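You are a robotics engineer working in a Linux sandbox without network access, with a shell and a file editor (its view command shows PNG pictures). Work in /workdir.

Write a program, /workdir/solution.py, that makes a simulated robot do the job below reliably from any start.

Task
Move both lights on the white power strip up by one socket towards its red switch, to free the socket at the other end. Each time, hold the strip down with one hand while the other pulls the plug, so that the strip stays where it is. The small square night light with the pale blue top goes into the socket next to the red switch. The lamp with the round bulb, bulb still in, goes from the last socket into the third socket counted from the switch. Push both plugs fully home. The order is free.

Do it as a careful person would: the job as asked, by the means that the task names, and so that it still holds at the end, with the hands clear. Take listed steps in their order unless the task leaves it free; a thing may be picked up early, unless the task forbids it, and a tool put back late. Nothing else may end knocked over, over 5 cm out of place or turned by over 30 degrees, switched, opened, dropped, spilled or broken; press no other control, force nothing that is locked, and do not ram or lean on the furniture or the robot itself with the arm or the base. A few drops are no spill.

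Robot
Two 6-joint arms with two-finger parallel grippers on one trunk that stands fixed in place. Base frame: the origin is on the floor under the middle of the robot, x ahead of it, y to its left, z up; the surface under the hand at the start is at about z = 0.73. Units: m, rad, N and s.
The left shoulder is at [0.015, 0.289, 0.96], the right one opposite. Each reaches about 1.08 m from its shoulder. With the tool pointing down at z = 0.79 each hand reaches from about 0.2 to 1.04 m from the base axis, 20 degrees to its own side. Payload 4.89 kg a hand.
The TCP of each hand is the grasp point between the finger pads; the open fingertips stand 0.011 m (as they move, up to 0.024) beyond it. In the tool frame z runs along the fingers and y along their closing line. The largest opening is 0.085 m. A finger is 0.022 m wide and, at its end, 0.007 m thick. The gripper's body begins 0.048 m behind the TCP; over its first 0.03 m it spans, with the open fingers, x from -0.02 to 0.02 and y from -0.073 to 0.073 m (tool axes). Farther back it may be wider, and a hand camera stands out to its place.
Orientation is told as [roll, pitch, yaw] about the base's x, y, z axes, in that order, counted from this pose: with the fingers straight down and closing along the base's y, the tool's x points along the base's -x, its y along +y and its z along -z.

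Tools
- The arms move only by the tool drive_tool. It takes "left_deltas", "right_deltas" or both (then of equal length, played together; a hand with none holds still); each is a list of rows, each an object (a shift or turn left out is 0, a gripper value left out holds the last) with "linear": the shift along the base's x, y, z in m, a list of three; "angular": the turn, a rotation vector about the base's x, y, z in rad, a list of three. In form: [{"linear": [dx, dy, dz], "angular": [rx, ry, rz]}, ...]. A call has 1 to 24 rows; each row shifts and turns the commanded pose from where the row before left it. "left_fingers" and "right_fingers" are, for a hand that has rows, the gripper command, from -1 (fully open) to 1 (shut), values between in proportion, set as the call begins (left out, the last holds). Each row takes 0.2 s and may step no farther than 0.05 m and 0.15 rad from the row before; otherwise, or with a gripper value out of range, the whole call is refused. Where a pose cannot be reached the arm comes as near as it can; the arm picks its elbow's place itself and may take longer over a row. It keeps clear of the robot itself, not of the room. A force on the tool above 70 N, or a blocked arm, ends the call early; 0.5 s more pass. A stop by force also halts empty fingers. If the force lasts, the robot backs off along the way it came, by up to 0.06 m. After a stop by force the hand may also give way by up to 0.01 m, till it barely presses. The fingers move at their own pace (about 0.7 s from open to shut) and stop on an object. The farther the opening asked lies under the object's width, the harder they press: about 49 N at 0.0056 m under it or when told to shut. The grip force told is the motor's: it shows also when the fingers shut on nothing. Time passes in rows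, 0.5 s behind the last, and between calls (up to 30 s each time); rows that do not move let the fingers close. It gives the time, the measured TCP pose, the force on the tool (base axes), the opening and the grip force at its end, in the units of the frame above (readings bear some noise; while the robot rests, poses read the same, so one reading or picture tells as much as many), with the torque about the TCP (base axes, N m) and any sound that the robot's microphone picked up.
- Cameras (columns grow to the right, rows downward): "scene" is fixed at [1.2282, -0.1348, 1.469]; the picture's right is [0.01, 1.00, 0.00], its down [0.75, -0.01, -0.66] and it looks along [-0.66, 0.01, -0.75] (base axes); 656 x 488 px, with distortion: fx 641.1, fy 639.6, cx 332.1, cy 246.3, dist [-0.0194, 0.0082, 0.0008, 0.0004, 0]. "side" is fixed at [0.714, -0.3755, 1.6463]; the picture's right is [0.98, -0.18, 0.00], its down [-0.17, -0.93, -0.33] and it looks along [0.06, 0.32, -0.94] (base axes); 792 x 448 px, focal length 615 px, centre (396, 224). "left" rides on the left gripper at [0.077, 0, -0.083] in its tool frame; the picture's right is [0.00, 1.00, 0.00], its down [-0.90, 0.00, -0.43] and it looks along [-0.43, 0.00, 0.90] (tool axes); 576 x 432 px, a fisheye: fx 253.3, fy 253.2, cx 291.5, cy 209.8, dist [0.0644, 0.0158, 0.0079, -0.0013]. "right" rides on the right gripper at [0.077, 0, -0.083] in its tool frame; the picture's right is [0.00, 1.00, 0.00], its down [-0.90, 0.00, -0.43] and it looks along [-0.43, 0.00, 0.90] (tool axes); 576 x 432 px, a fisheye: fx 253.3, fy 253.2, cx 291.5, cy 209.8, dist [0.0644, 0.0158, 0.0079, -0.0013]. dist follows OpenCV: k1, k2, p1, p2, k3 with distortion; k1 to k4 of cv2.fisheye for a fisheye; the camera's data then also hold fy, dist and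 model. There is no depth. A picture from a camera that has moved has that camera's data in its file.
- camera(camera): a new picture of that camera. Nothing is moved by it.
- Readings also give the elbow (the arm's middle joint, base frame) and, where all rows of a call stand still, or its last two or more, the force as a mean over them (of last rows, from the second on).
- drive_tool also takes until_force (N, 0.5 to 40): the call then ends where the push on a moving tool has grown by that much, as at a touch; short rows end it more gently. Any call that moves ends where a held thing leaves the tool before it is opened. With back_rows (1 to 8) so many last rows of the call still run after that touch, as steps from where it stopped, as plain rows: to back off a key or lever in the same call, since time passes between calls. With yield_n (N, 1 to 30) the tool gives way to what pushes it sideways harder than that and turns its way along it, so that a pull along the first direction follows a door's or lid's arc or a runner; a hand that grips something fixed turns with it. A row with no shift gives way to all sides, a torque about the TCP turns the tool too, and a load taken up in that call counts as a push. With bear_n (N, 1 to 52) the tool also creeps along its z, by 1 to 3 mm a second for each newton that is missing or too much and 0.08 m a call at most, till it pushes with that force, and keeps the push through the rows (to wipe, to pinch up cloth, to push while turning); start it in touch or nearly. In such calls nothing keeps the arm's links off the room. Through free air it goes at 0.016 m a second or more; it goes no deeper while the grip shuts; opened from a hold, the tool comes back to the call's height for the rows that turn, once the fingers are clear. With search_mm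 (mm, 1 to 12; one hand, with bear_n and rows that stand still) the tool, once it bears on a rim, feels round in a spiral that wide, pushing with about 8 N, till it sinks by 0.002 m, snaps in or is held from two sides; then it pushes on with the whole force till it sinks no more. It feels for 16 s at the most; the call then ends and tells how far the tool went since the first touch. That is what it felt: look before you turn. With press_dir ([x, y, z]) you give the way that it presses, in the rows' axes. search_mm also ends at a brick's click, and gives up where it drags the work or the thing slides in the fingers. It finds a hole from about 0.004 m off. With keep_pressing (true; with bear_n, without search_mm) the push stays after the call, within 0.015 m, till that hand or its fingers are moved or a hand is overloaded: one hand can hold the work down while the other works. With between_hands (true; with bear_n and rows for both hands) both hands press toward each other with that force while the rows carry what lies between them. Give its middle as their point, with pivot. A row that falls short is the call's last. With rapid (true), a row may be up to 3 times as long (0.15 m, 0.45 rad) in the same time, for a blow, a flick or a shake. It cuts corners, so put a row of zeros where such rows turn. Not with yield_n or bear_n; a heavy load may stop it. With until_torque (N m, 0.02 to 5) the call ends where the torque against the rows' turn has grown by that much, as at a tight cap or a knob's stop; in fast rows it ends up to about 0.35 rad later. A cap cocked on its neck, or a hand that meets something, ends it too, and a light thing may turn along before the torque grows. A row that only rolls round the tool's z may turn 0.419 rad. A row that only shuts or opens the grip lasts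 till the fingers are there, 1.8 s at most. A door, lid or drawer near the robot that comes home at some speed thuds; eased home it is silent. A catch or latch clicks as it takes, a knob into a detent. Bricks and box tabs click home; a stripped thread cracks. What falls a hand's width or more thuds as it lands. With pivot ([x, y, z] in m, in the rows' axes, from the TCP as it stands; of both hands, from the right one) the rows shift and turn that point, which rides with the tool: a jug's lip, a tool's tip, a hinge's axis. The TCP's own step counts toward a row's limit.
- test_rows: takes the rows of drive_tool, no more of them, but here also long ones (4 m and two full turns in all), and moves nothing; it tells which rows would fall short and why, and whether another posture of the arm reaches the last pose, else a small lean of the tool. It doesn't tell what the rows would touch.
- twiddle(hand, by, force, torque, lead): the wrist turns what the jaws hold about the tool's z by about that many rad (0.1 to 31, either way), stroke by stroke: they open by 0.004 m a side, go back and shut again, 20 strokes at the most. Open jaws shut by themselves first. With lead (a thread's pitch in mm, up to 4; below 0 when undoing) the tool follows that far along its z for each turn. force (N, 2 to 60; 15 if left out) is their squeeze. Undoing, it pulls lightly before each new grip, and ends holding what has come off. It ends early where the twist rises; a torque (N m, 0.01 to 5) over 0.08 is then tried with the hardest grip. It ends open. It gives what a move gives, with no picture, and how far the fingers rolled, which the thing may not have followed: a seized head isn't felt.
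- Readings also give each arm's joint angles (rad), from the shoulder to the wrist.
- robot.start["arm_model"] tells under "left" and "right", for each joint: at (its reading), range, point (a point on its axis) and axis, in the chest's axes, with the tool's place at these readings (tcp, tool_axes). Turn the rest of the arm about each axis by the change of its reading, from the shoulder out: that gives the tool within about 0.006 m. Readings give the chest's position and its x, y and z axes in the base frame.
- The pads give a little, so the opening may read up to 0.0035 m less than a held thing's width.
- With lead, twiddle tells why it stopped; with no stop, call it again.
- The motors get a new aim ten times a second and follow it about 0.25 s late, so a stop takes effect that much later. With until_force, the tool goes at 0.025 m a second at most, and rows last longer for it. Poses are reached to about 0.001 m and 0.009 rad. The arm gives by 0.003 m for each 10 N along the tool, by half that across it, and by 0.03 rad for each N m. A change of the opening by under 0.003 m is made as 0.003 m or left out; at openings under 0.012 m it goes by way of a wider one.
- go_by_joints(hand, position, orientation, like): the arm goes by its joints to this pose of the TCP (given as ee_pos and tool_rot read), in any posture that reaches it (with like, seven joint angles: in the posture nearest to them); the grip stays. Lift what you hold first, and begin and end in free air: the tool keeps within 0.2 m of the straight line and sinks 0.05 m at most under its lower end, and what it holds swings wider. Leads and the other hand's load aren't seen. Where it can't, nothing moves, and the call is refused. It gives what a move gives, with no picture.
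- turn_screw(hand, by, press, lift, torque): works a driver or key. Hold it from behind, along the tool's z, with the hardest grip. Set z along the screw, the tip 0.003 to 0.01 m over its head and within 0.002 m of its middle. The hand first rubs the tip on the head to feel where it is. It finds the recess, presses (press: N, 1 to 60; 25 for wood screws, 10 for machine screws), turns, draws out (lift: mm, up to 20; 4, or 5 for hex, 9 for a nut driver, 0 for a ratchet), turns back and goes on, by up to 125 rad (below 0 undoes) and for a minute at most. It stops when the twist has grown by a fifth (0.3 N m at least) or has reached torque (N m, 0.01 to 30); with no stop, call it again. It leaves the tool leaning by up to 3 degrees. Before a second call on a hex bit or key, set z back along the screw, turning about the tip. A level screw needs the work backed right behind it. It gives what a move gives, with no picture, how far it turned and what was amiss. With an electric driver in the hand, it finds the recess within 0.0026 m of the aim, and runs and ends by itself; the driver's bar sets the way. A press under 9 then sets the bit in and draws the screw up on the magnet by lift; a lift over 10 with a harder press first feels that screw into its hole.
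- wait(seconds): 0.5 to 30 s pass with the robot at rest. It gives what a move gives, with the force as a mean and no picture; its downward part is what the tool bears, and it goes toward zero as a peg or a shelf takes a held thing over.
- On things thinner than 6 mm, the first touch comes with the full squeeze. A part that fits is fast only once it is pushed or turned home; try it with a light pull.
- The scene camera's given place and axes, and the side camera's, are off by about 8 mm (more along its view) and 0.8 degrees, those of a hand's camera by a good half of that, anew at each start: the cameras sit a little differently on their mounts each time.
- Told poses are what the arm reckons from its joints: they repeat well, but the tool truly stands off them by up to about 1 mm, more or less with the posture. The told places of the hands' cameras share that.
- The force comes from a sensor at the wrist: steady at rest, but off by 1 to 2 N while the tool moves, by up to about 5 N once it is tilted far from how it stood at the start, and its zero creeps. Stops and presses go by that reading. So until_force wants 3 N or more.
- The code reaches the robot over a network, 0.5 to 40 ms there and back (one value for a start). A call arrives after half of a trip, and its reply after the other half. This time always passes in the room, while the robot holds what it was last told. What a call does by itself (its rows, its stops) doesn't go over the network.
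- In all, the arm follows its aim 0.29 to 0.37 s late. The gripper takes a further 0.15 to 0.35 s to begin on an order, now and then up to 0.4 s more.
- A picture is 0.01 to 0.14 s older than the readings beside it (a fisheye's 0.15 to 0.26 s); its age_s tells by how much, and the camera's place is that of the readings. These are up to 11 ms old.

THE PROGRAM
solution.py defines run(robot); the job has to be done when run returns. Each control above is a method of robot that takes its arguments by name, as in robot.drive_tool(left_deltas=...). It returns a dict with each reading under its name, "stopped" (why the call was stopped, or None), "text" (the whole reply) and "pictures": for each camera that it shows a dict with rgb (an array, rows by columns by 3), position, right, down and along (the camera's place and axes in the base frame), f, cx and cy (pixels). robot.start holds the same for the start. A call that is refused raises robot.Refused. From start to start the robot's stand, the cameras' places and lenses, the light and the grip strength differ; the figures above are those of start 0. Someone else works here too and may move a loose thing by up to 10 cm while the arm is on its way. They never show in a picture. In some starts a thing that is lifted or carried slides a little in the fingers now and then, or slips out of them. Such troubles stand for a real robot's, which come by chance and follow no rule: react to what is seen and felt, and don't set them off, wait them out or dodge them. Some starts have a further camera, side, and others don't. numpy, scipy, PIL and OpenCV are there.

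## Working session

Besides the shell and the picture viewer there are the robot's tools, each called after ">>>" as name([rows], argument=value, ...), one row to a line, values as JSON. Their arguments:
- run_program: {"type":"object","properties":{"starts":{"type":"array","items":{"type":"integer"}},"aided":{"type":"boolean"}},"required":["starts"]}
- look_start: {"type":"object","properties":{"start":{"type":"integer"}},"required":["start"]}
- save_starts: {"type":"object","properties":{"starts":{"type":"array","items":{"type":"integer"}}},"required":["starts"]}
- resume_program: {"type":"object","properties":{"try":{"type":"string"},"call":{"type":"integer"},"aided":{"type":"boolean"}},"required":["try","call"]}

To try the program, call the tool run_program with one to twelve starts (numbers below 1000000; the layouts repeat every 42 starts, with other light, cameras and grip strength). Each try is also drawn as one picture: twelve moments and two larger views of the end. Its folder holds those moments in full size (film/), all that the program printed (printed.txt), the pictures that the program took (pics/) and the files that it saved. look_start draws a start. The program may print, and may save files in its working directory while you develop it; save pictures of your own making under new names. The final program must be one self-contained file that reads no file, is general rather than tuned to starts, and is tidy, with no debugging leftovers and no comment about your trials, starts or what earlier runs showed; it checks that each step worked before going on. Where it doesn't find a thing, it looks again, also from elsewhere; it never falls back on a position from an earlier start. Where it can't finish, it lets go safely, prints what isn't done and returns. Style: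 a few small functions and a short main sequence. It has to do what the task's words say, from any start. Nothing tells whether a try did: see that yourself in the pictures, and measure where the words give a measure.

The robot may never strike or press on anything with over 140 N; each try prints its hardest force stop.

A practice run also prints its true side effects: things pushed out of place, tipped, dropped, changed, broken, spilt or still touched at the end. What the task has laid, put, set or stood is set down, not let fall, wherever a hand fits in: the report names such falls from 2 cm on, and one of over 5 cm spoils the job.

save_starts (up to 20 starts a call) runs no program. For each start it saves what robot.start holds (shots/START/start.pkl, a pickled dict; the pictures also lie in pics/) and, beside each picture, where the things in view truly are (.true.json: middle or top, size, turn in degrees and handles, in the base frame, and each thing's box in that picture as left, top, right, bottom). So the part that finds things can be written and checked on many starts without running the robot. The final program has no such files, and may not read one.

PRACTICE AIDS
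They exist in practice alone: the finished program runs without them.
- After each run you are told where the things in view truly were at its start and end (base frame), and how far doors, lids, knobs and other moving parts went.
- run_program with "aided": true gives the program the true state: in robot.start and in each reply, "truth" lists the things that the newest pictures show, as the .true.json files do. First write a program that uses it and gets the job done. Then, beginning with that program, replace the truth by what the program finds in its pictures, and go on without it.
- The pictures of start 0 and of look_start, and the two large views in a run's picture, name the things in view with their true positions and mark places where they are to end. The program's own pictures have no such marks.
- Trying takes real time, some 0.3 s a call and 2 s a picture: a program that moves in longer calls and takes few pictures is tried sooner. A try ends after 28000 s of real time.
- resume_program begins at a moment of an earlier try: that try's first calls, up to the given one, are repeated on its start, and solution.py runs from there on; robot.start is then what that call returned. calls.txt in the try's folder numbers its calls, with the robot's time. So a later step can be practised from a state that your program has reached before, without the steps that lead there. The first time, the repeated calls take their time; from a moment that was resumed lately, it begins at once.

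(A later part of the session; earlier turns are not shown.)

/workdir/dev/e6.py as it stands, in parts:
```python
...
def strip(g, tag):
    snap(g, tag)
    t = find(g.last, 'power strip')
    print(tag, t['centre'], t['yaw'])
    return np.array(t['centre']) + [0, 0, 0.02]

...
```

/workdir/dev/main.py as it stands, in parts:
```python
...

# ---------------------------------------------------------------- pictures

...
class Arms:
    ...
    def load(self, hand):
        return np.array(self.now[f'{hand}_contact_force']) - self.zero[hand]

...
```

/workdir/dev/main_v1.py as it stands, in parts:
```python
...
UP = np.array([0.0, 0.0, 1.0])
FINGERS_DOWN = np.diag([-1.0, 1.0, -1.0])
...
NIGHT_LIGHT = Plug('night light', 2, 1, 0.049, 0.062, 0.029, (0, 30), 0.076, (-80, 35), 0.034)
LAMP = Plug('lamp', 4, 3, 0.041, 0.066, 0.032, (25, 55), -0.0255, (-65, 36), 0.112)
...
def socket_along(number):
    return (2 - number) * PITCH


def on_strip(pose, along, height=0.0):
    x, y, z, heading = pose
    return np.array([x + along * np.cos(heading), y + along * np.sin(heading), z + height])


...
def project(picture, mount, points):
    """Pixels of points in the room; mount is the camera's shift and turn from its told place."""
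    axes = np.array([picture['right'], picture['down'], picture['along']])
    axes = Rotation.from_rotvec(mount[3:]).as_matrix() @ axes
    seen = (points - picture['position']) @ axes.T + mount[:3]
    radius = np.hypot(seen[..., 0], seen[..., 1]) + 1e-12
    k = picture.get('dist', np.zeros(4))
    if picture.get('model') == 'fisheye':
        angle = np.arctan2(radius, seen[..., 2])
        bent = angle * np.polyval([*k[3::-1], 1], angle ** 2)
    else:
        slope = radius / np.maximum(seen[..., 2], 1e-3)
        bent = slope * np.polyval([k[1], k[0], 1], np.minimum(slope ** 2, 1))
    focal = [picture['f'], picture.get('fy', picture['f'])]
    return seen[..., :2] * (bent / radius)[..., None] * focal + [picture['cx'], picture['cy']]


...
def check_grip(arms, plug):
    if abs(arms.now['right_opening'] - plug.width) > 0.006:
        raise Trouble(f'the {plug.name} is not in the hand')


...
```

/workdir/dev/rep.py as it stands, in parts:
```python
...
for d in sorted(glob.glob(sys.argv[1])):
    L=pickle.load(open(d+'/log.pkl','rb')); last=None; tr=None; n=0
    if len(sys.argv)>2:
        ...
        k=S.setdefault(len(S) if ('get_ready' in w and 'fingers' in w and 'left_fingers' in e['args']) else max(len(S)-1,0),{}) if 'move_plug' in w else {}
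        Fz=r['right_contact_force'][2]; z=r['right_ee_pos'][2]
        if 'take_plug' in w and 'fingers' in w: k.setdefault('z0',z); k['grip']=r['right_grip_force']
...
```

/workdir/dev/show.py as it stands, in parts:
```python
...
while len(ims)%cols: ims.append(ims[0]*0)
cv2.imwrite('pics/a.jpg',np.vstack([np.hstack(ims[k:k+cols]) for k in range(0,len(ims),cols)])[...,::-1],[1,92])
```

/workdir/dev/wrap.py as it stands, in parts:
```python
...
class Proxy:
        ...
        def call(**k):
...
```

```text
start 107: the program ran to its end; ended at 172 s after 156 calls; force stops 0; side effects: none; picture: runs/012_start107/film.png
truly, at the start (base frame, m): power strip middle [0.825, -0.13, 0.75], turned -90.0 degrees; plug-in night light middle [0.825, -0.13, 0.77], turned -90.0 degrees; plug-in lamp holder middle [0.825, -0.232, 0.783], turned -90.0 degrees; steel nail middle [0.408, -0.013, 0.835], turned -97.0 degrees; frosted plastic glass middle [0.548, 0.041, 0.763], turned -70.0 degrees; steel nail middle [0.403, -0.057, 0.835], turned -97.0 degrees; yellow tape marker middle [0.61, -0.509, 0.73], turned -128.0 degrees; white tape marker middle [0.585, -0.529, 0.73], turned -152.0 degrees; yellow tape marker middle [0.688, -0.335, 0.73], turned -173.0 degrees; white tape marker middle [0.692, -0.309, 0.73], turned -99.0 degrees; steel nail middle [0.385, -0.197, 0.835], turned -97.0 degrees; measuring tape hook middle [0.561, -0.019, 0.747], slid to -0.0 (shut 0.0, open 0.045); yellow tape marker middle [0.609, -0.222, 0.73], turned -101.0 degrees; steel nail middle [0.395, -0.103, 0.835], turned -97.0 degrees; led light bulb middle [0.825, -0.232, 0.857], turned -90.0 degrees; tape measure middle [0.601, -0.028, 0.747], turned -143.0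 degrees
truly, at the end (base frame, m): power strip middle [0.825, -0.13, 0.75], turned -91.0 degrees; plug-in night light middle [0.826, -0.078, 0.77], turned -90.0 degrees; plug-in lamp holder middle [0.824, -0.182, 0.783], turned -90.0 degrees; led light bulb middle [0.825, -0.181, 0.857], turned -90.0 degrees; power strip switch middle [0.826, -0.033, 0.772], turned to 12.0 degrees (shut -12.0, open 12.0); fourth strip socket middle [0.824, -0.232, 0.733], slid to 0.0 (shut 0.0, open 0.0); blue tape marker middle [0.758, -0.244, 0.73], turned -134.0 degrees; white tape marker middle [0.774, -0.325, 0.73], turned -104.0 degrees; yellow tape marker middle [0.897, -0.195, 0.73], turned -114.0 degrees; white tape marker middle [0.692, -0.309, 0.73], turned -99.0 degrees; yellow tape marker middle [0.688, -0.335, 0.73], turned -173.0 degrees; wrist strap middle [0.643, -0.1, 0.736]; green tape marker middle [0.802, -0.367, 0.73], turned -172.0 degrees; yellow tape marker middle [0.609, -0.222, 0.73], turned -101.0 degrees; crumpled tissue middle [0.943, 0.105, 0.747], its own corners [[0.918, 0.05, 0.752], [0.909, 0.044, 0.759], [1.008, 0.075, 0.739], [1.004, 0.074, 0.734]], 28% lying open; red tape marker middle [0.904, -0.348, 0.73], turned -102.0 degrees
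truly, parts that move: measuring tape hook slides from 0 (shut) to 45 (open) mm: -0 at the start, -0 to -0 on the way, -0 at the end; power strip switch turns from -12 (shut) to 12 (open) degrees: 12 at the start, 12 to 12 on the way, 12 at the end; tape lock slider slides from 0 (shut) to 7 (open) mm: 0 at the start, 0 to 0 on the way, 0 at the end; second strip socket slides from 0 (shut) to 0 (open) mm: 0 at the start, 0 to 0 on the way, 0 at the end; first strip socket slides from 0 (shut) to 0 (open) mm: 0 at the start, 0 to 0 on the way, 0 at the end; fourth strip socket slides from 0 (shut) to 0 (open) mm: 0 at the start, 0 to 0 on the way, 0 at the end
Both lights are one socket further up, and both are on.

start 108: the program ran to its end; ended at 204 s after 188 calls; force stops 0; side effects: none; picture: runs/012_start108/film.png
truly, at the start (base frame, m): power strip middle [0.875, -0.13, 0.75], turned -90.0 degrees; plug-in night light middle [0.875, -0.13, 0.77], turned -90.0 degrees; plug-in lamp holder middle [0.875, -0.232, 0.783], turned -90.0 degrees; steel nail middle [0.458, -0.014, 0.835], turned -97.0 degrees; plastic spoon middle [0.417, 0.204, 0.785], turned -149.0 degrees; steel nail middle [0.453, -0.058, 0.835], turned -97.0 degrees; frosted plastic glass middle [0.598, 0.041, 0.763], turned -70.0 degrees; large plastic mug middle [0.401, 0.21, 0.773], turned 120.0 degrees; steel nail middle [0.435, -0.197, 0.835], turned -97.0 degrees; steel nail middle [0.445, -0.103, 0.835], turned -97.0 degrees; measuring tape hook middle [0.611, -0.019, 0.747], slid to -0.0 (shut 0.0, open 0.045); steel nail middle [0.441, -0.15, 0.835], turned -97.0 degrees; yellow tape marker middle [0.66, -0.509, 0.73], turned -128.0 degrees;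 white tape marker middle [0.635, -0.529, 0.73], turned -152.0 degrees; tape measure middle [0.651, -0.029, 0.747], turned -143.0 degrees; tape lock slider middle [0.619, -0.048, 0.747], slid to 0.0 (shut 0.0, open 0.007)
truly, at the end (base frame, m): power strip middle [0.879, -0.128, 0.75], turned -96.0 degrees; plug-in night light middle [0.885, -0.077, 0.77], turned -96.0 degrees; plug-in lamp holder middle [0.873, -0.179, 0.783], turned -95.0 degrees; led light bulb middle [0.872, -0.179, 0.857], turned -95.0 degrees; power strip switch middle [0.89, -0.032, 0.772], turned to 12.0 degrees (shut -12.0, open 12.0); fourth strip socket middle [0.869, -0.23, 0.733], slid to 0.0002 (shut 0.0, open 0.0); blue tape marker middle [0.808, -0.244, 0.73], turned -134.0 degrees; yellow tape marker middle [0.947, -0.196, 0.73], turned -114.0 degrees; white tape marker middle [0.824, -0.325, 0.73], turned -104.0 degrees; white tape marker middle [0.742, -0.309, 0.73], turned -99.0 degrees; wrist strap middle [0.693, -0.1, 0.736]; yellow tape marker middle [0.738, -0.335, 0.73], turned -173.0 degrees; yellow tape marker middle [0.659, -0.223, 0.73], turned -101.0 degrees; green tape marker middle [0.852, -0.367, 0.73], turned -172.0 degrees; crumpled tissue middle [0.993, 0.105, 0.747], its own corners [[0.968, 0.05, 0.752], [0.959, 0.044, 0.759], [1.058, 0.075, 0.739], [1.054, 0.074, 0.734]], 28% lying open; deep plastic plate middle [1.012, 0.115, 0.746], turned -90.0 degrees
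truly, parts that move: measuring tape hook slides from 0 (shut) to 45 (open) mm: -0 at the start, -0 to -0 on the way, -0 at the end; tape lock slider slides from 0 (shut) to 7 (open) mm: 0 at the start, 0 to 0 on the way, 0 at the end; power strip switch turns from -12 (shut) to 12 (open) degrees: 12 at the start, 12 to 12 on the way, 12 at the end; second strip socket slides from 0 (shut) to 0 (open) mm: 0 at the start, 0 to 0 on the way, 0 at the end; first strip socket slides from 0 (shut) to 0 (open) mm: 0 at the start, 0 to 0.1 on the way, 0.1 at the end; fourth strip socket slides from 0 (shut) to 0 (open) mm: 0.2 at the start, 0.2 to 0.2 on the way, 0.2 at the end
Both lights are one socket further up, and both are on.

start 109: the program ran to its end; ended at 180 s after 165 calls; force stops 0; side effects: none; picture: runs/012_start109/film.png
truly, at the start (base frame, m): power strip middle [0.825, -0.18, 0.75], turned -90.0 degrees; plug-in night light middle [0.825, -0.18, 0.77], turned -90.0 degrees; plug-in lamp holder middle [0.825, -0.282, 0.783], turned -90.0 degrees; yellow tape marker middle [0.61, -0.559, 0.73], turned -128.0 degrees; white tape marker middle [0.585, -0.579, 0.73], turned -152.0 degrees; green tape marker middle [0.75, -0.499, 0.73], turned -92.0 degrees; yellow tape marker middle [0.688, -0.385, 0.73], turned -173.0 degrees; white tape marker middle [0.722, -0.619, 0.73], turned -173.0 degrees; white tape marker middle [0.692, -0.359, 0.73], turned -99.0 degrees; yellow tape marker middle [0.641, -0.668, 0.73], turned -155.0 degrees; white tape marker middle [0.774, -0.607, 0.73], turned -131.0 degrees; yellow tape marker middle [0.527, -0.664, 0.73], turned -134.0 degrees; yellow tape marker middle [0.808, -0.516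, 0.73], turned -135.0 degrees; steel nail middle [0.408, -0.064, 0.835], turned -97.0 degrees; led light bulb middle [0.825, -0.282, 0.857], turned -90.0 degrees; white tape marker middle [0.774, -0.375, 0.73], turned -104.0 degrees
truly, at the end (base frame, m): power strip middle [0.823, -0.18, 0.75], turned -91.0 degrees; plug-in night light middle [0.824, -0.129, 0.77], turned -90.0 degrees; plug-in lamp holder middle [0.822, -0.231, 0.783], turned -90.0 degrees; led light bulb middle [0.822, -0.231, 0.857], turned -90.0 degrees; power strip switch middle [0.825, -0.083, 0.772], turned to 12.0 degrees (shut -12.0, open 12.0); blue tape marker middle [0.758, -0.294, 0.73], turned -134.0 degrees; fourth strip socket middle [0.821, -0.282, 0.733], slid to 0.0002 (shut 0.0, open 0.0); white tape marker middle [0.774, -0.375, 0.73], turned -104.0 degrees; yellow tape marker middle [0.897, -0.246, 0.73], turned -114.0 degrees; white tape marker middle [0.692, -0.359, 0.73], turned -99.0 degrees; yellow tape marker middle [0.688, -0.385, 0.73], turned -173.0 degrees; wrist strap middle [0.643, -0.15, 0.736]; yellow tape marker middle [0.609, -0.273, 0.73], turned -101.0 degrees; green tape marker middle [0.802, -0.417, 0.73], turned -172.0 degrees; crumpled tissue middle [0.943, 0.055, 0.747], its own corners [[0.918, 0.0, 0.752], [0.909, -0.006, 0.759], [1.008, 0.025, 0.739], [1.004, 0.024, 0.734]], 28% lying open; red tape marker middle [0.904, -0.398, 0.73], turned -102.0 degrees
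truly, parts that move: power strip switch turns from -12 (shut) to 12 (open) degrees: 12 at the start, 12 to 12 on the way, 12 at the end; tape lock slider slides from 0 (shut) to 7 (open) mm: 0 at the start, 0 to 0 on the way, 0 at the end; measuring tape hook slides from 0 (shut) to 45 (open) mm: -0 at the start, -0 to -0 on the way, -0 at the end; third strip socket slides from 0 (shut) to 0 (open) mm: 0 at the start, 0 to 0 on the way, 0 at the end; second strip socket slides from 0 (shut) to 0 (open) mm: 0.2 at the start, 0.2 to 0.2 on the way, 0.2 at the end; first strip socket slides from 0 (shut) to 0 (open) mm: 0 at the start, 0 to 0 on the way, 0 at the end; fourth strip socket slides from 0 (shut) to 0 (open) mm: 0.2 at the start, 0.2 to 0.2 on the way, 0.2 at the end
Both lights are one socket further up, and both are on.

start 110: the program ran to its end; ended at 178 s after 159 calls; force stops 0; side effects: none; picture: runs/012_start110/film.png
truly, at the start (base frame, m): power strip middle [0.825, -0.13, 0.75], turned -90.0 degrees; plug-in night light middle [0.825, -0.13, 0.77], turned -90.0 degrees; plug-in lamp holder middle [0.825, -0.232, 0.783], turned -90.0 degrees; steel nail middle [0.408, -0.014, 0.835], turned -97.0 degrees; frosted plastic glass middle [0.548, 0.041, 0.763], turned -70.0 degrees; steel nail middle [0.385, -0.197, 0.835], turned -97.0 degrees; steel nail middle [0.403, -0.058, 0.835], turned -97.0 degrees; plastic spoon middle [0.367, 0.204, 0.785], turned -149.0 degrees; steel nail middle [0.391, -0.15, 0.835], turned -97.0 degrees; measuring tape hook middle [0.561, -0.019, 0.747], slid to -0.0 (shut 0.0, open 0.045); large plastic mug middle [0.351, 0.21, 0.773], turned 120.0 degrees; steel nail middle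 [0.395, -0.103, 0.835], turned -97.0 degrees; tape measure middle [0.601, -0.029, 0.747], turned -143.0 degrees; tape lock slider middle [0.569, -0.048, 0.747], slid to 0.0 (shut 0.0, open 0.007); led light bulb middle [0.825, -0.232, 0.857], turned -90.0 degrees; yellow tape marker middle [0.609, -0.223, 0.73], turned -101.0 degrees
truly, at the end (base frame, m): power strip middle [0.826, -0.131, 0.75], turned -91.0 degrees; plug-in night light middle [0.827, -0.08, 0.77], turned -91.0 degrees; plug-in lamp holder middle [0.824, -0.183, 0.783], turned -91.0 degrees; led light bulb middle [0.824, -0.182, 0.857], turned -91.0 degrees; power strip switch middle [0.828, -0.035, 0.772], turned to 12.0 degrees (shut -12.0, open 12.0); fourth strip socket middle [0.823, -0.233, 0.733], slid to 0.0002 (shut 0.0, open 0.0); blue tape marker middle [0.758, -0.244, 0.73], turned -134.0 degrees; white tape marker middle [0.774, -0.325, 0.73], turned -104.0 degrees; yellow tape marker middle [0.897, -0.196, 0.73], turned -114.0 degrees; white tape marker middle [0.692, -0.309, 0.73], turned -99.0 degrees; yellow tape marker middle [0.688, -0.335, 0.73], turned -173.0 degrees; wrist strap middle [0.643, -0.1, 0.736]; green tape marker middle [0.802, -0.367, 0.73], turned -172.0 degrees; yellow tape marker middle [0.609, -0.223, 0.73], turned -101.0 degrees; crumpled tissue middle [0.943, 0.105, 0.747], its own corners [[0.918, 0.05, 0.752], [0.909, 0.044, 0.759], [1.008, 0.075, 0.739], [1.004, 0.074, 0.734]], 28% lying open; red tape marker middle [0.904, -0.348, 0.73], turned -102.0 degrees
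truly, parts that move: measuring tape hook slides from 0 (shut) to 45 (open) mm: -0 at the start, -0 to -0 on the way, -0 at the end; tape lock slider slides from 0 (shut) to 7 (open) mm: 0 at the start, 0 to 0 on the way, 0 at the end; power strip switch turns from -12 (shut) to 12 (open) degrees: 12 at the start, 12 to 12 on the way, 12 at the end; first strip socket slides from 0 (shut) to 0 (open) mm: 0 at the start, 0 to 0.1 on the way, 0.1 at the end; fourth strip socket slides from 0 (shut) to 0 (open) mm: 0.2 at the start, 0.2 to 0.2 on the way, 0.2 at the end
Both lights are one socket further up, and both are on.

start 111: the program ran to its end; ended at 185 s after 163 calls; force stops 0; side effects: none; picture: runs/012_start111/film.png
truly, at the start (base frame, m): power strip middle [0.875, -0.13, 0.75], turned -90.0 degrees; plug-in night light middle [0.875, -0.13, 0.77], turned -90.0 degrees; plug-in lamp holder middle [0.875, -0.232, 0.783], turned -90.0 degrees; steel nail middle [0.458, -0.014, 0.835], turned -97.0 degrees; steel nail middle [0.453, -0.058, 0.835], turned -97.0 degrees; steel nail middle [0.435, -0.197, 0.835], turned -97.0 degrees; steel nail middle [0.441, -0.15, 0.835], turned -97.0 degrees; frosted plastic glass middle [0.598, 0.041, 0.763], turned -70.0 degrees; steel nail middle [0.445, -0.103, 0.835], turned -97.0 degrees; plastic spoon middle [0.417, 0.204, 0.785], turned -149.0 degrees; measuring tape hook middle [0.611, -0.019, 0.747], slid to -0.0 (shut 0.0, open 0.045); large plastic mug middle [0.401, 0.21, 0.773], turned 120.0 degrees; yellow tape marker middle [0.659, -0.223, 0.73], turned -101.0 degrees; tape lock slider middle [0.619, -0.048, 0.747], slid to 0.0 (shut 0.0, open 0.007); tape measure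 middle [0.651, -0.029, 0.747], turned -143.0 degrees; yellow tape marker middle [0.738, -0.335, 0.73], turned -173.0 degrees
truly, at the end (base frame, m): power strip middle [0.876, -0.13, 0.75], turned -91.0 degrees; plug-in night light middle [0.877, -0.079, 0.77], turned -91.0 degrees; plug-in lamp holder middle [0.875, -0.181, 0.783], turned -91.0 degrees; led light bulb middle [0.875, -0.181, 0.857], turned -91.0 degrees; power strip switch middle [0.878, -0.034, 0.772], turned to 12.0 degrees (shut -12.0, open 12.0); blue tape marker middle [0.808, -0.244, 0.73], turned -134.0 degrees; fourth strip socket middle [0.874, -0.233, 0.733], slid to 0.0002 (shut 0.0, open 0.0); white tape marker middle [0.824, -0.325, 0.73], turned -104.0 degrees; yellow tape marker middle [0.947, -0.196, 0.73], turned -114.0 degrees; white tape marker middle [0.742, -0.309, 0.73], turned -99.0 degrees; yellow tape marker middle [0.738, -0.335, 0.73], turned -173.0 degrees; wrist strap middle [0.693, -0.1, 0.736]; yellow tape marker middle [0.659, -0.223, 0.73], turned -101.0 degrees; green tape marker middle [0.852, -0.367, 0.73], turned -172.0 degrees; crumpled tissue middle [0.993, 0.105, 0.747], its own corners [[0.968, 0.05, 0.752], [0.959, 0.044, 0.759], [1.058, 0.075, 0.739], [1.054, 0.074, 0.734]], 28% lying open; red tape marker middle [0.954, -0.348, 0.73], turned -102.0 degrees
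truly, parts that move: measuring tape hook slides from 0 (shut) to 45 (open) mm: -0 at the start, -0 to -0 on the way, -0 at the end; tape lock slider slides from 0 (shut) to 7 (open) mm: 0 at the start, 0 to 0 on the way, 0 at the end; power strip switch turns from -12 (shut) to 12 (open) degrees: 12 at the start, 12 to 12 on the way, 12 at the end; first strip socket slides from 0 (shut) to 0 (open) mm: 0 at the start, 0 to 0.1 on the way, 0.1 at the end; second strip socket slides from 0 (shut) to 0 (open) mm: 0 at the start, 0 to 0 on the way, 0 at the end; third strip socket slides from 0 (shut) to 0 (open) mm: 0 at the start, 0 to 0 on the way, 0 at the end; fourth strip socket slides from 0 (shut) to 0 (open) mm: 0.2 at the start, 0.2 to 0.2 on the way, 0.2 at the end
Both lights are one socket further up, and both are on.
```

```bash
cd /workdir; cp dev/main.py dev/main_v1.py
python dev/rep.py 'runs/012_*'; python dev/rep.py runs/012_start108 v 38 135 | cut -c1-150 | grep -v '^[0-9]* cam'
```

```text
012_start100 t178 n157 maxerr 
      grip=51.3 pull=21.9 hold=53.7 rocks=1 touch=[12] push=31.6 end=0.1 snapF=21.8
      grip=53.6 pull=26.4 hold=51.2 rocks=1 touch=[12] push=30.3 end=0.4 snapF=25.4
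012_start101 t182 n161 maxerr 
      grip=49.9 pull=22.1 hold=53.6 rocks=1 touch=[12] push=30.4 end=0.0 snapF=20.1
      grip=50.6 pull=25.7 hold=53.1 rocks=2 touch=[12] push=32.4 end=0.0 snapF=22.9
012_start102 t177 n160 maxerr 
      grip=58.3 pull=17.6 hold=54.2 touch=[11] push=31.5 end=-0.3 snapF=19.5
      grip=59.9 pull=25.9 hold=54.6 rocks=2 touch=[13] push=31.0 end=0.3 snapF=31.0
012_start103 t181 n159 maxerr 
      grip=43.4 pull=22.3 hold=53.8 rocks=2 touch=[12] push=29.8 end=0.0 snapF=23.8
      grip=43.2 pull=17.3 hold=54.3 touch=[11] push=33.8 end=0.0 snapF=24.4
012_start104 t176 n163 maxerr 
      grip=56.7 pull=18.6 hold=51.0 touch=[13] push=33.0 end=-0.6 snapF=19.0
      grip=57.5 pull=22.1 hold=50.3 rocks=1 touch=[12] push=32.0 end=0.1 snapF=23.3
012_start105 t182 n159 maxerr 
      grip=41.6 pull=17.7 hold=54.2 touch=[12] push=30.9 end=0.0 snapF=20.4
      grip=41.6 pull=18.9 hold=54.5 rocks=1 touch=[12] push=32.7 end=-0.1 snapF=23.2
012_start106 t183 n157 maxerr 
      grip=45.6 pull=24.8 hold=53.8 rocks=2 touch=[12] push=31.0 end=0.0 snapF=29.3
      grip=46.4 pull=19.8 hold=53.5 touch=[11] push=30.0 end=0.2 snapF=19.1
012_start107 t172 n156 maxerr 
      grip=43.3 pull=15.6 hold=54.5 touch=[12] push=31.0 end=-0.2 snapF=16.6
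      grip=44.0 pull=16.0 hold=52.8 touch=[14] push=32.5 end=0.1 snapF=15.4
012_start108 t204 n188 maxerr  moved5@144 lookFAIL@153 moved6@160
      grip=49.9 pull=21.8 hold=54.6 rocks=2 touch=[13] push=29.9 end=-0.2 snapF=21.0
      grip=51.5 pull=21.9 hold=52.2 rocks=1 touch=[21, 28, 27, 27] push=30.1 end=15.3 snapF=26.4
012_start109 t180 n165 maxerr 
      grip=55.6 pull=22.8 hold=55.7 rocks=2 touch=[12] push=30.1 end=-0.5 snapF=26.9
      grip=57.8 pull=21.2 hold=54.8 rocks=2 touch=[14] push=35.6 end=-0.4 prock=1 snapF=29.2
012_start110 t178 n159 maxerr 
      grip=36.0 pull=22.2 hold=54.2 rocks=1 touch=[12] push=29.2 end=-0.5 snapF=23.4
      grip=36.6 pull=21.3 hold=52.3 rocks=1 touch=[12] push=27.7 end=0.3 snapF=19.2
012_start111 t185 n163 maxerr 
      grip=53.3 pull=22.5 hold=54.1 rocks=2 touch=[13] push=32.2 end=-0.2 snapF=24.2
      grip=55.3 pull=20.5 hold=54.8 rocks=1 touch=[12] push=29.7 end=0.1 snapF=18.3
38 47.8 take_plug/go r(846.2 -130.1 849.8) F(0.4 -0.2 0.4) o62.6 L56 
39 50.8 take_plug/go r(875.3 -130.1 799.3) F(0.2 -0.3 0.9) o61.9 L55 
40 51.8 take_plug/tare r(875.3 -130.0 799.4) F(0.1 -0.5 0.9) o61.9 L55 
41 53.6 take_plug/fingers r(875.4 -130.2 800.1) F(1.0 -1.6 1.9) o48.3 L55 
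42 54.4 pull_plug/work_plug/nudge r(875.7 -130.1 800.1) F(-1.5 -1.6 -2.5) o48.3 L55 
43 55.2 pull_plug/work_plug/nudge r(875.6 -130.1 800.2) F(-0.6 -1.0 -11.2) o48.3 L56 
44 56.1 pull_plug/work_plug/nudge r(875.9 -130.1 800.2) F(-1.9 -0.6 -20.7) o48.3 L57 
45 57.9 pull_plug/work_plug/rock r(875.5 -130.1 802.9) F(-1.5 -0.4 -16.7) o48.3 L56 
46 58.7 pull_plug/work_plug/nudge r(875.5 -130.2 803.0) F(-0.3 -0.5 -21.8) o48.3 L57 
47 60.5 pull_plug/work_plug/rock r(875.9 -130.3 812.8) F(3.0 -0.5 2.9) o48.3 L55  heard: pop
48 61.5 pull_plug/go r(873.9 -130.3 845.9) F(0.8 -0.5 -0.7) o48.3 L55 
      look 0.001655637717227356 (876.3 -130.5 770.5 89.4)
51 63.4 free_strip/press/nudge l(875.1 -48.2 795.4) F(7.9 -1.2 38.8) o0.0 L39 
52 64.2 free_strip/press/nudge l(875.4 -48.5 795.5) F(4.7 0.9 23.4) o0.0 L23 
53 65.0 free_strip/press/nudge l(875.1 -48.6 795.6) F(4.4 0.5 9.1) o0.0 L9 
54 65.9 free_strip/press/nudge l(875.4 -48.9 795.5) F(0.0 0.8 4.7) o0.0 L5 
55 66.9 free_strip/shift/go l(875.7 -48.9 838.2) F(0.5 1.1 0.3) o0.0 L0 
56 68.3 free_strip/shift/go l(876.2 51.3 878.3) F(0.5 0.8 0.0) o0.0 L0 
57 71.9 carry_plug/go r(875.9 -78.5 850.1) F(0.7 -0.7 0.2) o48.3 L0 
58 72.7 carry_plug/go r(876.3 -79.4 849.1) F(0.3 -0.5 -0.2) o48.3 L0 
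59 73.7 carry_plug/go r(876.1 -79.5 847.8) F(0.7 -0.4 -0.3) o48.3 L0 
      look 0.0007005261468560301 (876.0 -129.9 770.5 89.3)
      look 0.0001261440223596145 (876.0 -129.9 770.5 89.2)
64 76.7 enter_holes/lower/go r(875.9 -79.3 844.0) F(1.0 -0.2 0.3) o48.3 L0 
65 77.6 enter_holes/lower/go r(875.9 -78.1 846.4) F(0.7 -0.1 0.3) o48.3 L1 
66 78.4 enter_holes/lower/go r(875.0 -78.6 845.3) F(0.0 0.2 -0.1) o48.3 L1 
67 79.4 enter_holes/lower/tare r(875.0 -78.5 845.0) F(0.3 0.1 -0.2) o48.3 L1 
68 83.0 enter_holes/lower/touch_down r(875.9 -78.2 813.1) F(1.6 -0.5 0.2) o48.3 L0 stopped in row 15 (right hand): the force on the tool changed by as
69 83.8 enter_holes/lower/press/nudge r(875.9 -78.2 813.1) F(0.3 -0.7 4.3) o48.3 L0 
70 84.6 enter_holes/lower/press/nudge r(875.9 -78.5 812.7) F(-0.3 0.8 6.6) o48.3 L1 
71 85.4 push_home/work_plug/nudge r(875.7 -78.4 811.7) F(-0.5 -1.1 9.5) o48.3 L0 
72 86.2 push_home/work_plug/nudge r(875.4 -78.5 807.9) F(1.4 -0.6 7.2) o48.3 L0 
73 87.0 push_home/work_plug/nudge r(875.7 -78.9 806.7) F(-0.5 0.2 8.7) o48.3 L0 
74 87.8 push_home/work_plug/nudge r(875.7 -78.6 806.2) F(-1.6 -1.4 12.9) o48.3 L0 
75 88.6 push_home/work_plug/nudge r(875.4 -78.8 805.6) F(0.3 0.7 17.1) o48.3 L0 
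76 89.4 push_home/work_plug/nudge r(875.3 -78.6 805.2) F(-0.2 -1.4 20.7) o48.3 L0 
77 90.2 push_home/work_plug/nudge r(875.3 -78.9 804.6) F(-0.9 0.0 23.7) o48.3 L1 
78 91.0 push_home/work_plug/nudge r(875.5 -79.0 799.9) F(1.8 0.6 21.0) o48.3 L0  heard: snap
79 91.8 push_home/press/nudge r(875.5 -79.0 799.9) F(-1.2 -0.1 29.9) o48.3 L1 
80 92.7 push_home/release_plug/press/nudge r(875.5 -79.0 799.9) F(1.2 1.1 13.6) o48.3 L0 
81 93.5 push_home/release_plug/press/nudge r(875.4 -79.0 799.9) F(2.6 -0.4 5.1) o48.3 L0 
82 94.3 push_home/release_plug/press/nudge r(875.6 -79.4 800.0) F(0.6 0.9 3.2) o48.3 L0 
83 95.7 push_home/release_plug/fingers r(875.4 -79.4 799.5) F(0.4 -0.7 0.6) o58.5 L0 
84 96.7 push_home/release_plug/shift/go r(840.2 -79.6 859.4) F(0.7 -0.3 0.2) o58.5 L0 
85 97.7 push_home/go r(841.9 -78.4 911.0) F(0.7 -0.1 0.2) o58.5 L0 
      look 0.0007878446566348073 (875.4 -129.7 770.5 89.1)
      shines True (875.4 -129.7 770.5 89.1)
90 101.1 get_ready/fingers l(876.2 51.3 878.8) F(0.1 0.3 0.4) o0.0 L0 
91 102.9 get_ready/fingers r(841.9 -78.4 911.1) F(0.5 0.0 0.1) o66.3 L1 
92 104.3 get_ready/travel/rise/go l(876.2 51.6 1010.0) F(1.4 0.2 0.2) o0.0 r(841.9 -78.4 1009.4) F(0.1 -0.2 -0.2) o66.3 L0 
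93 107.0 get_ready/travel/go l(874.0 -71.2 1010.3) F(0.6 1.2 0.5) o0.0 r(821.7 -253.9 1009.5) F(1.5 0.3 0.6) o66.3 L0 
94 109.2 get_ready/travel/go l(874.4 -70.7 925.8) F(0.2 0.7 0.8) o0.0 r(820.8 -255.6 893.2) F(1.4 0.4 0.6) o66.3 L1 
      look 0.0008909420031355058 (875.6 -130.3 770.5 89.4)
97 111.6 get_ready/go l(873.2 -130.7 846.4) F(0.3 0.4 0.7) o0.0 L1 
98 114.0 get_ready/go l(873.4 -151.0 810.1) F(0.3 0.7 1.1) o0.0 L1 
      look 0.0006390380765007998 (876.0 -130.0 770.5 89.3)
101 116.0 hold_strip/go l(873.5 -151.0 806.1) F(-0.1 0.7 0.8) o0.0 L1 
102 116.8 hold_strip/go l(873.3 -151.2 805.1) F(0.5 1.0 0.8) o0.0 L1 
103 117.8 hold_strip/tare l(873.4 -151.1 805.2) F(0.0 0.8 0.7) o0.0 L1 
104 119.6 hold_strip/touch_down l(873.0 -150.8 795.6) F(0.4 0.4 1.9) o0.0 L2 stopped in row 7 (left hand): the force on the tool changed by as much as
105 120.4 hold_strip/press/nudge l(873.5 -150.9 795.5) F(-1.9 0.9 12.2) o0.0 L12 
106 121.2 hold_strip/press/nudge l(873.5 -150.9 795.4) F(-2.3 1.7 22.0) o0.0 L22 
107 122.0 hold_strip/press/nudge l(873.3 -150.7 795.3) F(-3.8 0.6 31.8) o0.0 L32 
108 122.9 hold_strip/press/nudge l(873.1 -150.6 795.2) F(-3.9 0.9 41.6) o0.0 L42 
109 123.7 hold_strip/press/nudge l(872.9 -150.5 795.1) F(-3.1 1.7 50.9) o0.0 L51 
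110 124.5 hold_strip/press/nudge l(872.8 -150.4 795.1) F(0.0 0.9 53.3) o0.0 L53 
111 126.3 take_plug/go r(831.5 -252.8 835.7) F(1.7 0.6 0.8) o66.3 L54 
112 129.5 take_plug/go r(874.9 -232.5 801.8) F(1.2 0.4 1.2) o66.3 L53 
113 131.1 take_plug/go r(874.5 -231.5 802.3) F(1.5 0.3 0.8) o66.3 L54 
114 132.1 take_plug/tare r(874.5 -231.5 802.3) F(1.9 0.4 1.0) o66.3 L54 
115 133.9 take_plug/fingers r(874.6 -232.2 802.3) F(-2.6 -3.9 5.3) o40.5 L52 
116 134.8 pull_plug/work_plug/nudge r(874.5 -232.2 802.3) F(-3.2 -2.3 -0.3) o40.5 L52 
117 135.6 pull_plug/work_plug/nudge r(873.9 -232.6 802.1) F(9.8 0.5 -13.4) o40.5 L54 
118 136.4 pull_plug/work_plug/nudge r(874.4 -232.9 802.2) F(5.1 0.4 -21.9) o40.5 L55 
119 138.8 pull_plug/work_plug/rock r(874.6 -232.1 812.8) F(1.9 2.7 4.6) o40.5 L53 
120 139.8 pull_plug/go r(873.7 -233.8 847.9) F(1.6 0.0 -0.1) o40.5 L54  heard: pop
      look 0.0006427214765230195 (875.8 -130.3 770.5 89.5)
123 141.8 free_strip/press/nudge l(872.8 -150.6 795.2) F(3.9 -1.0 39.8) o0.0 L40 
124 142.6 free_strip/press/nudge l(873.1 -150.8 795.4) F(4.0 0.5 25.2) o0.0 L25 
125 143.4 free_strip/press/nudge l(873.3 -151.0 795.5) F(4.3 0.0 11.3) o0.0 L11 
126 144.2 free_strip/press/nudge l(873.4 -151.1 795.6) F(2.6 -0.2 5.3) o0.0 L5 
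127 145.0 free_strip/press/nudge l(873.5 -151.1 795.6) F(-0.6 0.7 4.3) o0.0 L4 
128 146.0 free_strip/shift/go l(873.7 -151.2 838.3) F(0.9 0.4 0.2) o0.0 L0 
129 147.4 free_strip/shift/go l(874.7 -51.8 879.3) F(0.7 0.1 0.5) o0.0 L0 
130 151.1 carry_plug/go r(873.8 -182.1 851.8) F(2.0 -0.1 -0.3) o40.5 L0 
131 151.9 carry_plug/go r(875.3 -181.7 850.5) F(1.9 0.3 0.3) o40.5 L0 
      look 0.002252456203093114 (877.1 -130.2 770.5 88.9)
      look 5.925130124915785e-05 (877.0 -130.2 770.5 88.9)
```

```bash
cd /workdir; cat > dev/pics.py <<'EOF'
"""dev/pics.py RUN cols scale call.. -> pics/a.jpg ; without calls lists the camera calls"""
import pickle,sys,numpy as np,cv2
L=[e for e in pickle.load(open(sys.argv[1]+'/log.pkl','rb')) if e['kind']!='spy']
if len(sys.argv)<3: print([(i+1,e['args']['camera'][0],e['where'][-3]) for i,e in enumerate(L) if e['kind']=='camera']); sys.exit()
cols=int(sys.argv[2]); k=float(sys.argv[3]); ims=[]
for a in sys.argv[4:]:
    p=list(L[int(a)-1]['reply']['pictures'].values())[0]
    im=cv2.resize(cv2.imdecode(p['rgb'],1)[20:400,60:520],None,fx=k,fy=k,interpolation=cv2.INTER_CUBIC); cv2.putText(im,a,(5,20),0,.7,(255,0,0),2); ims.append(im)
while len(ims)%cols: ims.append(ims[0]*0)
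cv2.imwrite('pics/a.jpg',np.vstack([np.hstack(ims[k:k+cols]) for k in range(0,len(ims),cols)])[...,::-1],[1,92])
EOF
python dev/pics.py runs/012_start108; python dev/rep.py runs/012_start108 v 136 188 | cut -c1-130 | grep -v '^[0-9]* cam'; python dev/pics.py runs/012_start108 3 1 122 133 144 153 160 185
```

```text
136 155.0 enter_holes/lower/go r(875.4 -182.0 847.1) F(2.4 -0.2 0.3) o40.5 L0 
137 156.0 enter_holes/lower/tare r(875.4 -181.9 847.1) F(1.9 0.0 0.4) o40.5 L1 
138 158.8 enter_holes/lower/touch_down r(875.7 -181.8 823.8) F(1.9 0.1 -1.1) o40.5 L0 stopped in row 12 (right hand): the force on
139 159.6 enter_holes/lower/press/nudge r(875.8 -181.7 823.8) F(-0.6 -0.2 5.8) o40.5 L0 
140 160.4 enter_holes/lower/press/nudge r(874.9 -181.6 823.5) F(1.2 0.5 7.8) o40.5 L0 
141 161.2 enter_holes/lower/go r(875.0 -182.0 846.2) F(1.8 0.2 -2.5) o40.5 L0 
142 162.0 enter_holes/lower/go r(875.1 -181.8 851.6) F(1.2 0.3 -0.4) o40.5 L0 
      look 0.005401645868748464 (878.8 -131.2 770.5 86.9)
145 164.2 enter_holes/lower/go r(872.2 -182.7 847.6) F(1.6 0.5 0.4) o40.5 L1 
146 165.2 enter_holes/lower/tare r(872.1 -182.8 847.4) F(1.4 0.4 0.1) o40.5 L1 
147 167.4 enter_holes/lower/touch_down r(872.6 -182.7 830.4) F(1.5 -0.1 -2.4) o40.5 L0 stopped in row 8 (right hand): the force on
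148 168.2 enter_holes/lower/press/nudge r(872.6 -182.5 829.9) F(0.4 0.5 4.5) o40.5 L1 
149 169.1 enter_holes/lower/press/nudge r(872.4 -182.6 829.3) F(1.6 0.5 5.7) o40.5 L1 
150 169.9 enter_holes/lower/go r(872.2 -182.6 846.2) F(2.2 0.2 -2.4) o40.5 L1 
151 170.7 enter_holes/lower/go r(872.5 -182.7 851.0) F(1.3 0.4 -2.6) o40.5 L1 
      look None (878.8 -131.2 770.5 86.9)
154 172.7 enter_holes/lower/go r(873.8 -180.3 847.1) F(1.6 0.0 -1.8) o40.5 L1 
155 173.7 enter_holes/lower/tare r(874.2 -180.5 847.1) F(1.8 -0.5 -1.6) o40.5 L1 
156 175.9 enter_holes/lower/touch_down r(874.3 -180.3 829.6) F(1.9 -0.2 -2.0) o40.5 L1 stopped in row 9 (right hand): the force on
157 176.7 enter_holes/lower/press/nudge r(873.7 -180.1 829.4) F(0.2 -0.9 4.9) o40.5 L1 
158 177.6 enter_holes/lower/go r(874.2 -180.0 849.1) F(1.6 0.0 -0.7) o40.5 L1 
      look 0.006061445148332503 (880.5 -127.0 770.5 85.3)
161 179.5 enter_holes/lower/go r(874.7 -178.1 847.3) F(2.2 -0.2 -0.5) o40.5 L1 
162 180.3 enter_holes/lower/go r(876.3 -177.9 847.1) F(2.6 0.1 -0.3) o40.5 L0 
163 181.1 enter_holes/lower/go r(876.3 -178.7 847.2) F(1.9 -0.1 -0.2) o40.5 L1 
164 182.2 enter_holes/lower/tare r(876.3 -178.7 847.2) F(2.3 0.0 -0.4) o40.5 L1 
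165 184.6 enter_holes/lower/touch_down r(875.9 -178.6 829.1) F(1.1 1.0 0.0) o40.5 L0 stopped in row 10 (right hand): the force on 
166 185.4 enter_holes/lower/press/nudge r(875.8 -178.5 829.1) F(2.8 0.8 4.0) o40.5 L1 
167 186.2 enter_holes/lower/press/nudge r(875.6 -178.5 828.6) F(-0.8 -0.2 8.2) o40.5 L1 
168 187.0 enter_holes/lower/press/nudge r(875.1 -178.4 828.6) F(1.9 0.2 4.4) o40.5 L1 
169 187.8 push_home/work_plug/nudge r(875.0 -178.6 826.8) F(0.9 -0.5 8.7) o40.5 L1 
170 188.6 push_home/work_plug/nudge r(875.3 -178.4 824.5) F(3.6 0.0 6.7) o40.5 L1 
171 189.4 push_home/work_plug/nudge r(874.9 -178.5 823.3) F(-2.3 -1.3 13.2) o40.5 L1 
172 190.2 push_home/work_plug/nudge r(874.4 -178.4 822.6) F(2.2 0.2 15.7) o40.5 L1 
173 191.0 push_home/work_plug/nudge r(874.4 -178.4 821.6) F(1.9 0.0 18.1) o40.5 L1 
174 191.8 push_home/work_plug/nudge r(874.2 -178.3 821.5) F(-0.3 -0.3 23.4) o40.5 L1 
175 192.7 push_home/work_plug/nudge r(874.0 -178.6 819.9) F(4.2 0.6 22.2) o40.5 L1 
176 193.5 push_home/work_plug/nudge r(874.3 -178.4 817.7) F(-1.7 -1.1 26.4) o40.5 L0  heard: snap
177 194.3 push_home/press/nudge r(874.3 -178.4 817.6) F(3.2 0.1 30.1) o40.5 L1 
178 195.1 push_home/release_plug/press/nudge r(874.5 -178.4 817.6) F(4.0 0.2 12.1) o40.5 L0 
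179 195.9 push_home/release_plug/press/nudge r(874.0 -178.5 817.6) F(3.3 0.6 3.4) o40.5 L0 
180 196.7 push_home/release_plug/press/nudge r(874.1 -178.5 817.6) F(1.9 0.3 -1.0) o40.5 L1 
181 198.3 push_home/release_plug/fingers r(874.2 -179.4 818.5) F(1.2 0.5 0.7) o50.7 L0 
182 199.5 push_home/release_plug/shift/go r(819.9 -198.6 858.6) F(1.1 -0.1 0.6) o50.7 L1 
183 200.3 push_home/go r(822.3 -196.9 891.9) F(2.0 0.3 0.6) o50.7 L1 
      look 0.0026373625995995227 (880.2 -127.4 770.5 83.9)
      shines True (880.2 -127.4 770.5 83.9)
188 203.9 withdraw/rise/go l(874.3 -52.1 1009.9) F(0.5 0.2 0.6) o0.0 r(822.7 -197.1 1010.5) F(2.1 -0.2 0.3) o50.7 L1 Traceback (most recent call last):
  File "/workdir/dev/pics.py", line 4, in <module>
    if len(sys.argv)<3: print([(i+1,e['args']['camera'][0],e['where'][-3]) for i,e in enumerate(L) if e['kind']=='camera']); sys.exit()
                                                           ~~~~~~~~~~^^^^
IndexError: list index out of range
```

View /workdir/pics/a.jpg

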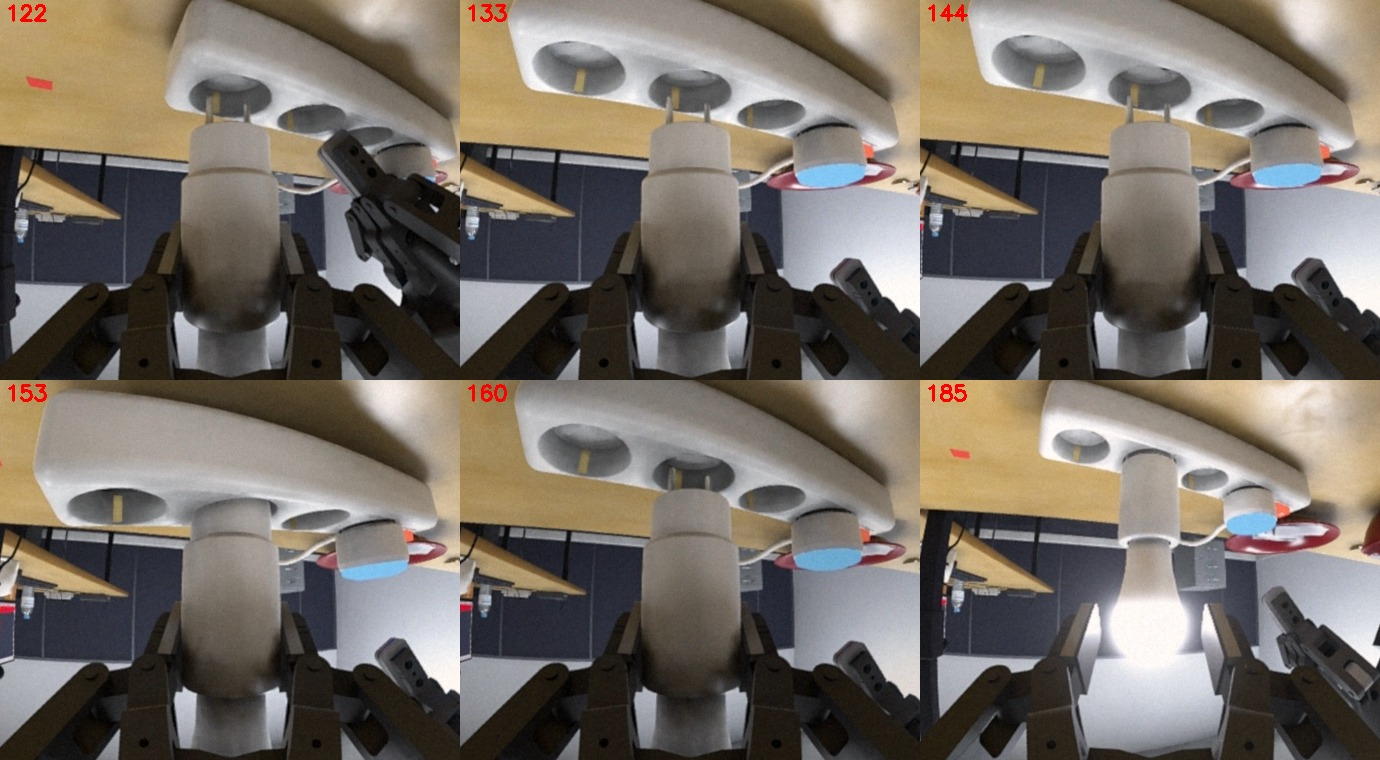

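```bash
cd /workdir
sed -i "s/e\['where'\]\[-3\]/e['where'][-3:][0]/" dev/pics.py
cat > dev/t7.py <<'EOF'
import sys,pickle,glob; sys.path.insert(0,'dev')
from main_v1 import *
import matplotlib; matplotlib.use('Agg')
EOF
python dev/t7.py 2>&1 | tail -1
cat > dev/held.py <<'EOF'
"""collects pictures of a held plug with the plug's unslid origin"""
import sys,pickle,glob; sys.path.insert(0,'/workdir/dev')
from main_v1 import *
def rot(r): return Rotation.from_euler('xyz',r['right_tool_rot']).as_matrix()@FINGERS_DOWN
def cases(pattern):
    for d in sorted(glob.glob(pattern)):
        L=pickle.load(open(d+'/log.pkl','rb')); n=0; plug=None; spy=None; k=-1
        for e in L:
            if e['kind']=='spy': spy=e; continue
            n+=1; w=e['where']; r=e['reply']
            if e['kind']!='camera': last=r
            if 'take_plug' in w and 'fingers' in w and 'push_home' not in w:
                plug=NIGHT_LIGHT if r['right_opening']>0.045 else LAMP
                o=on_strip(spy['pose'],socket_along(plug.source)); rel=rot(r).T@(o-r['right_ee_pos']); up=rot(r).T@UP
            if e['kind']=='camera' and any(x in w for x in('pull_plug','carry_plug','enter_holes')):
                p=dict(r['pictures'].get('right',{}))
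                if not p: continue
                p['rgb']=cv2.imdecode(p['rgb'],1)
                yield d.split('start')[-1],n,plug,p,spy['mount'],np.array(last['right_ee_pos'])+rot(last)@rel
def unwrap(p,mount,o,radius,hs,span=0.8):
    to=p['position']-o; a=np.arctan2(to[1],to[0])+np.linspace(-span,span,41)
    pts=o+np.stack(np.broadcast_arrays(radius*np.cos(a)[None],radius*np.sin(a)[None],hs[:,None]),-1)
    return cv2.remap(p['rgb'],project(p,mount,pts).astype(np.float32),None,cv2.INTER_LINEAR)
if __name__=='__main__':
    hs=np.arange(0.07,-0.05,-0.0005)
    rows={NIGHT_LIGHT:[],LAMP:[]}; seen=set()
    for s,n,plug,p,m,o in cases('/workdir/runs/01[12]_*'):
        if (s,plug) in seen and s!='108': continue
        seen.add((s,plug))
        im=unwrap(p,m,o,plug.width/2,hs); im=cv2.resize(im,(70,480)); cv2.putText(im,f'{s}',(2,12),0,.45,(255,0,0),1)
        for h in (0.06,0.03,0,-0.02,-0.04): im[int((0.07-h)/0.00025),:6]=(255,0,0)
        rows[plug].append(im)
    W=max(len(v) for v in rows.values())
    cv2.imwrite('/workdir/pics/a.jpg',np.vstack([np.hstack(v+[v[0]*0]*(W-len(v))) for v in rows.values()])[...,::-1],[1,92])
EOF
python dev/held.py
```

```text
ModuleNotFoundError: No module named 'matplotlib'
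```

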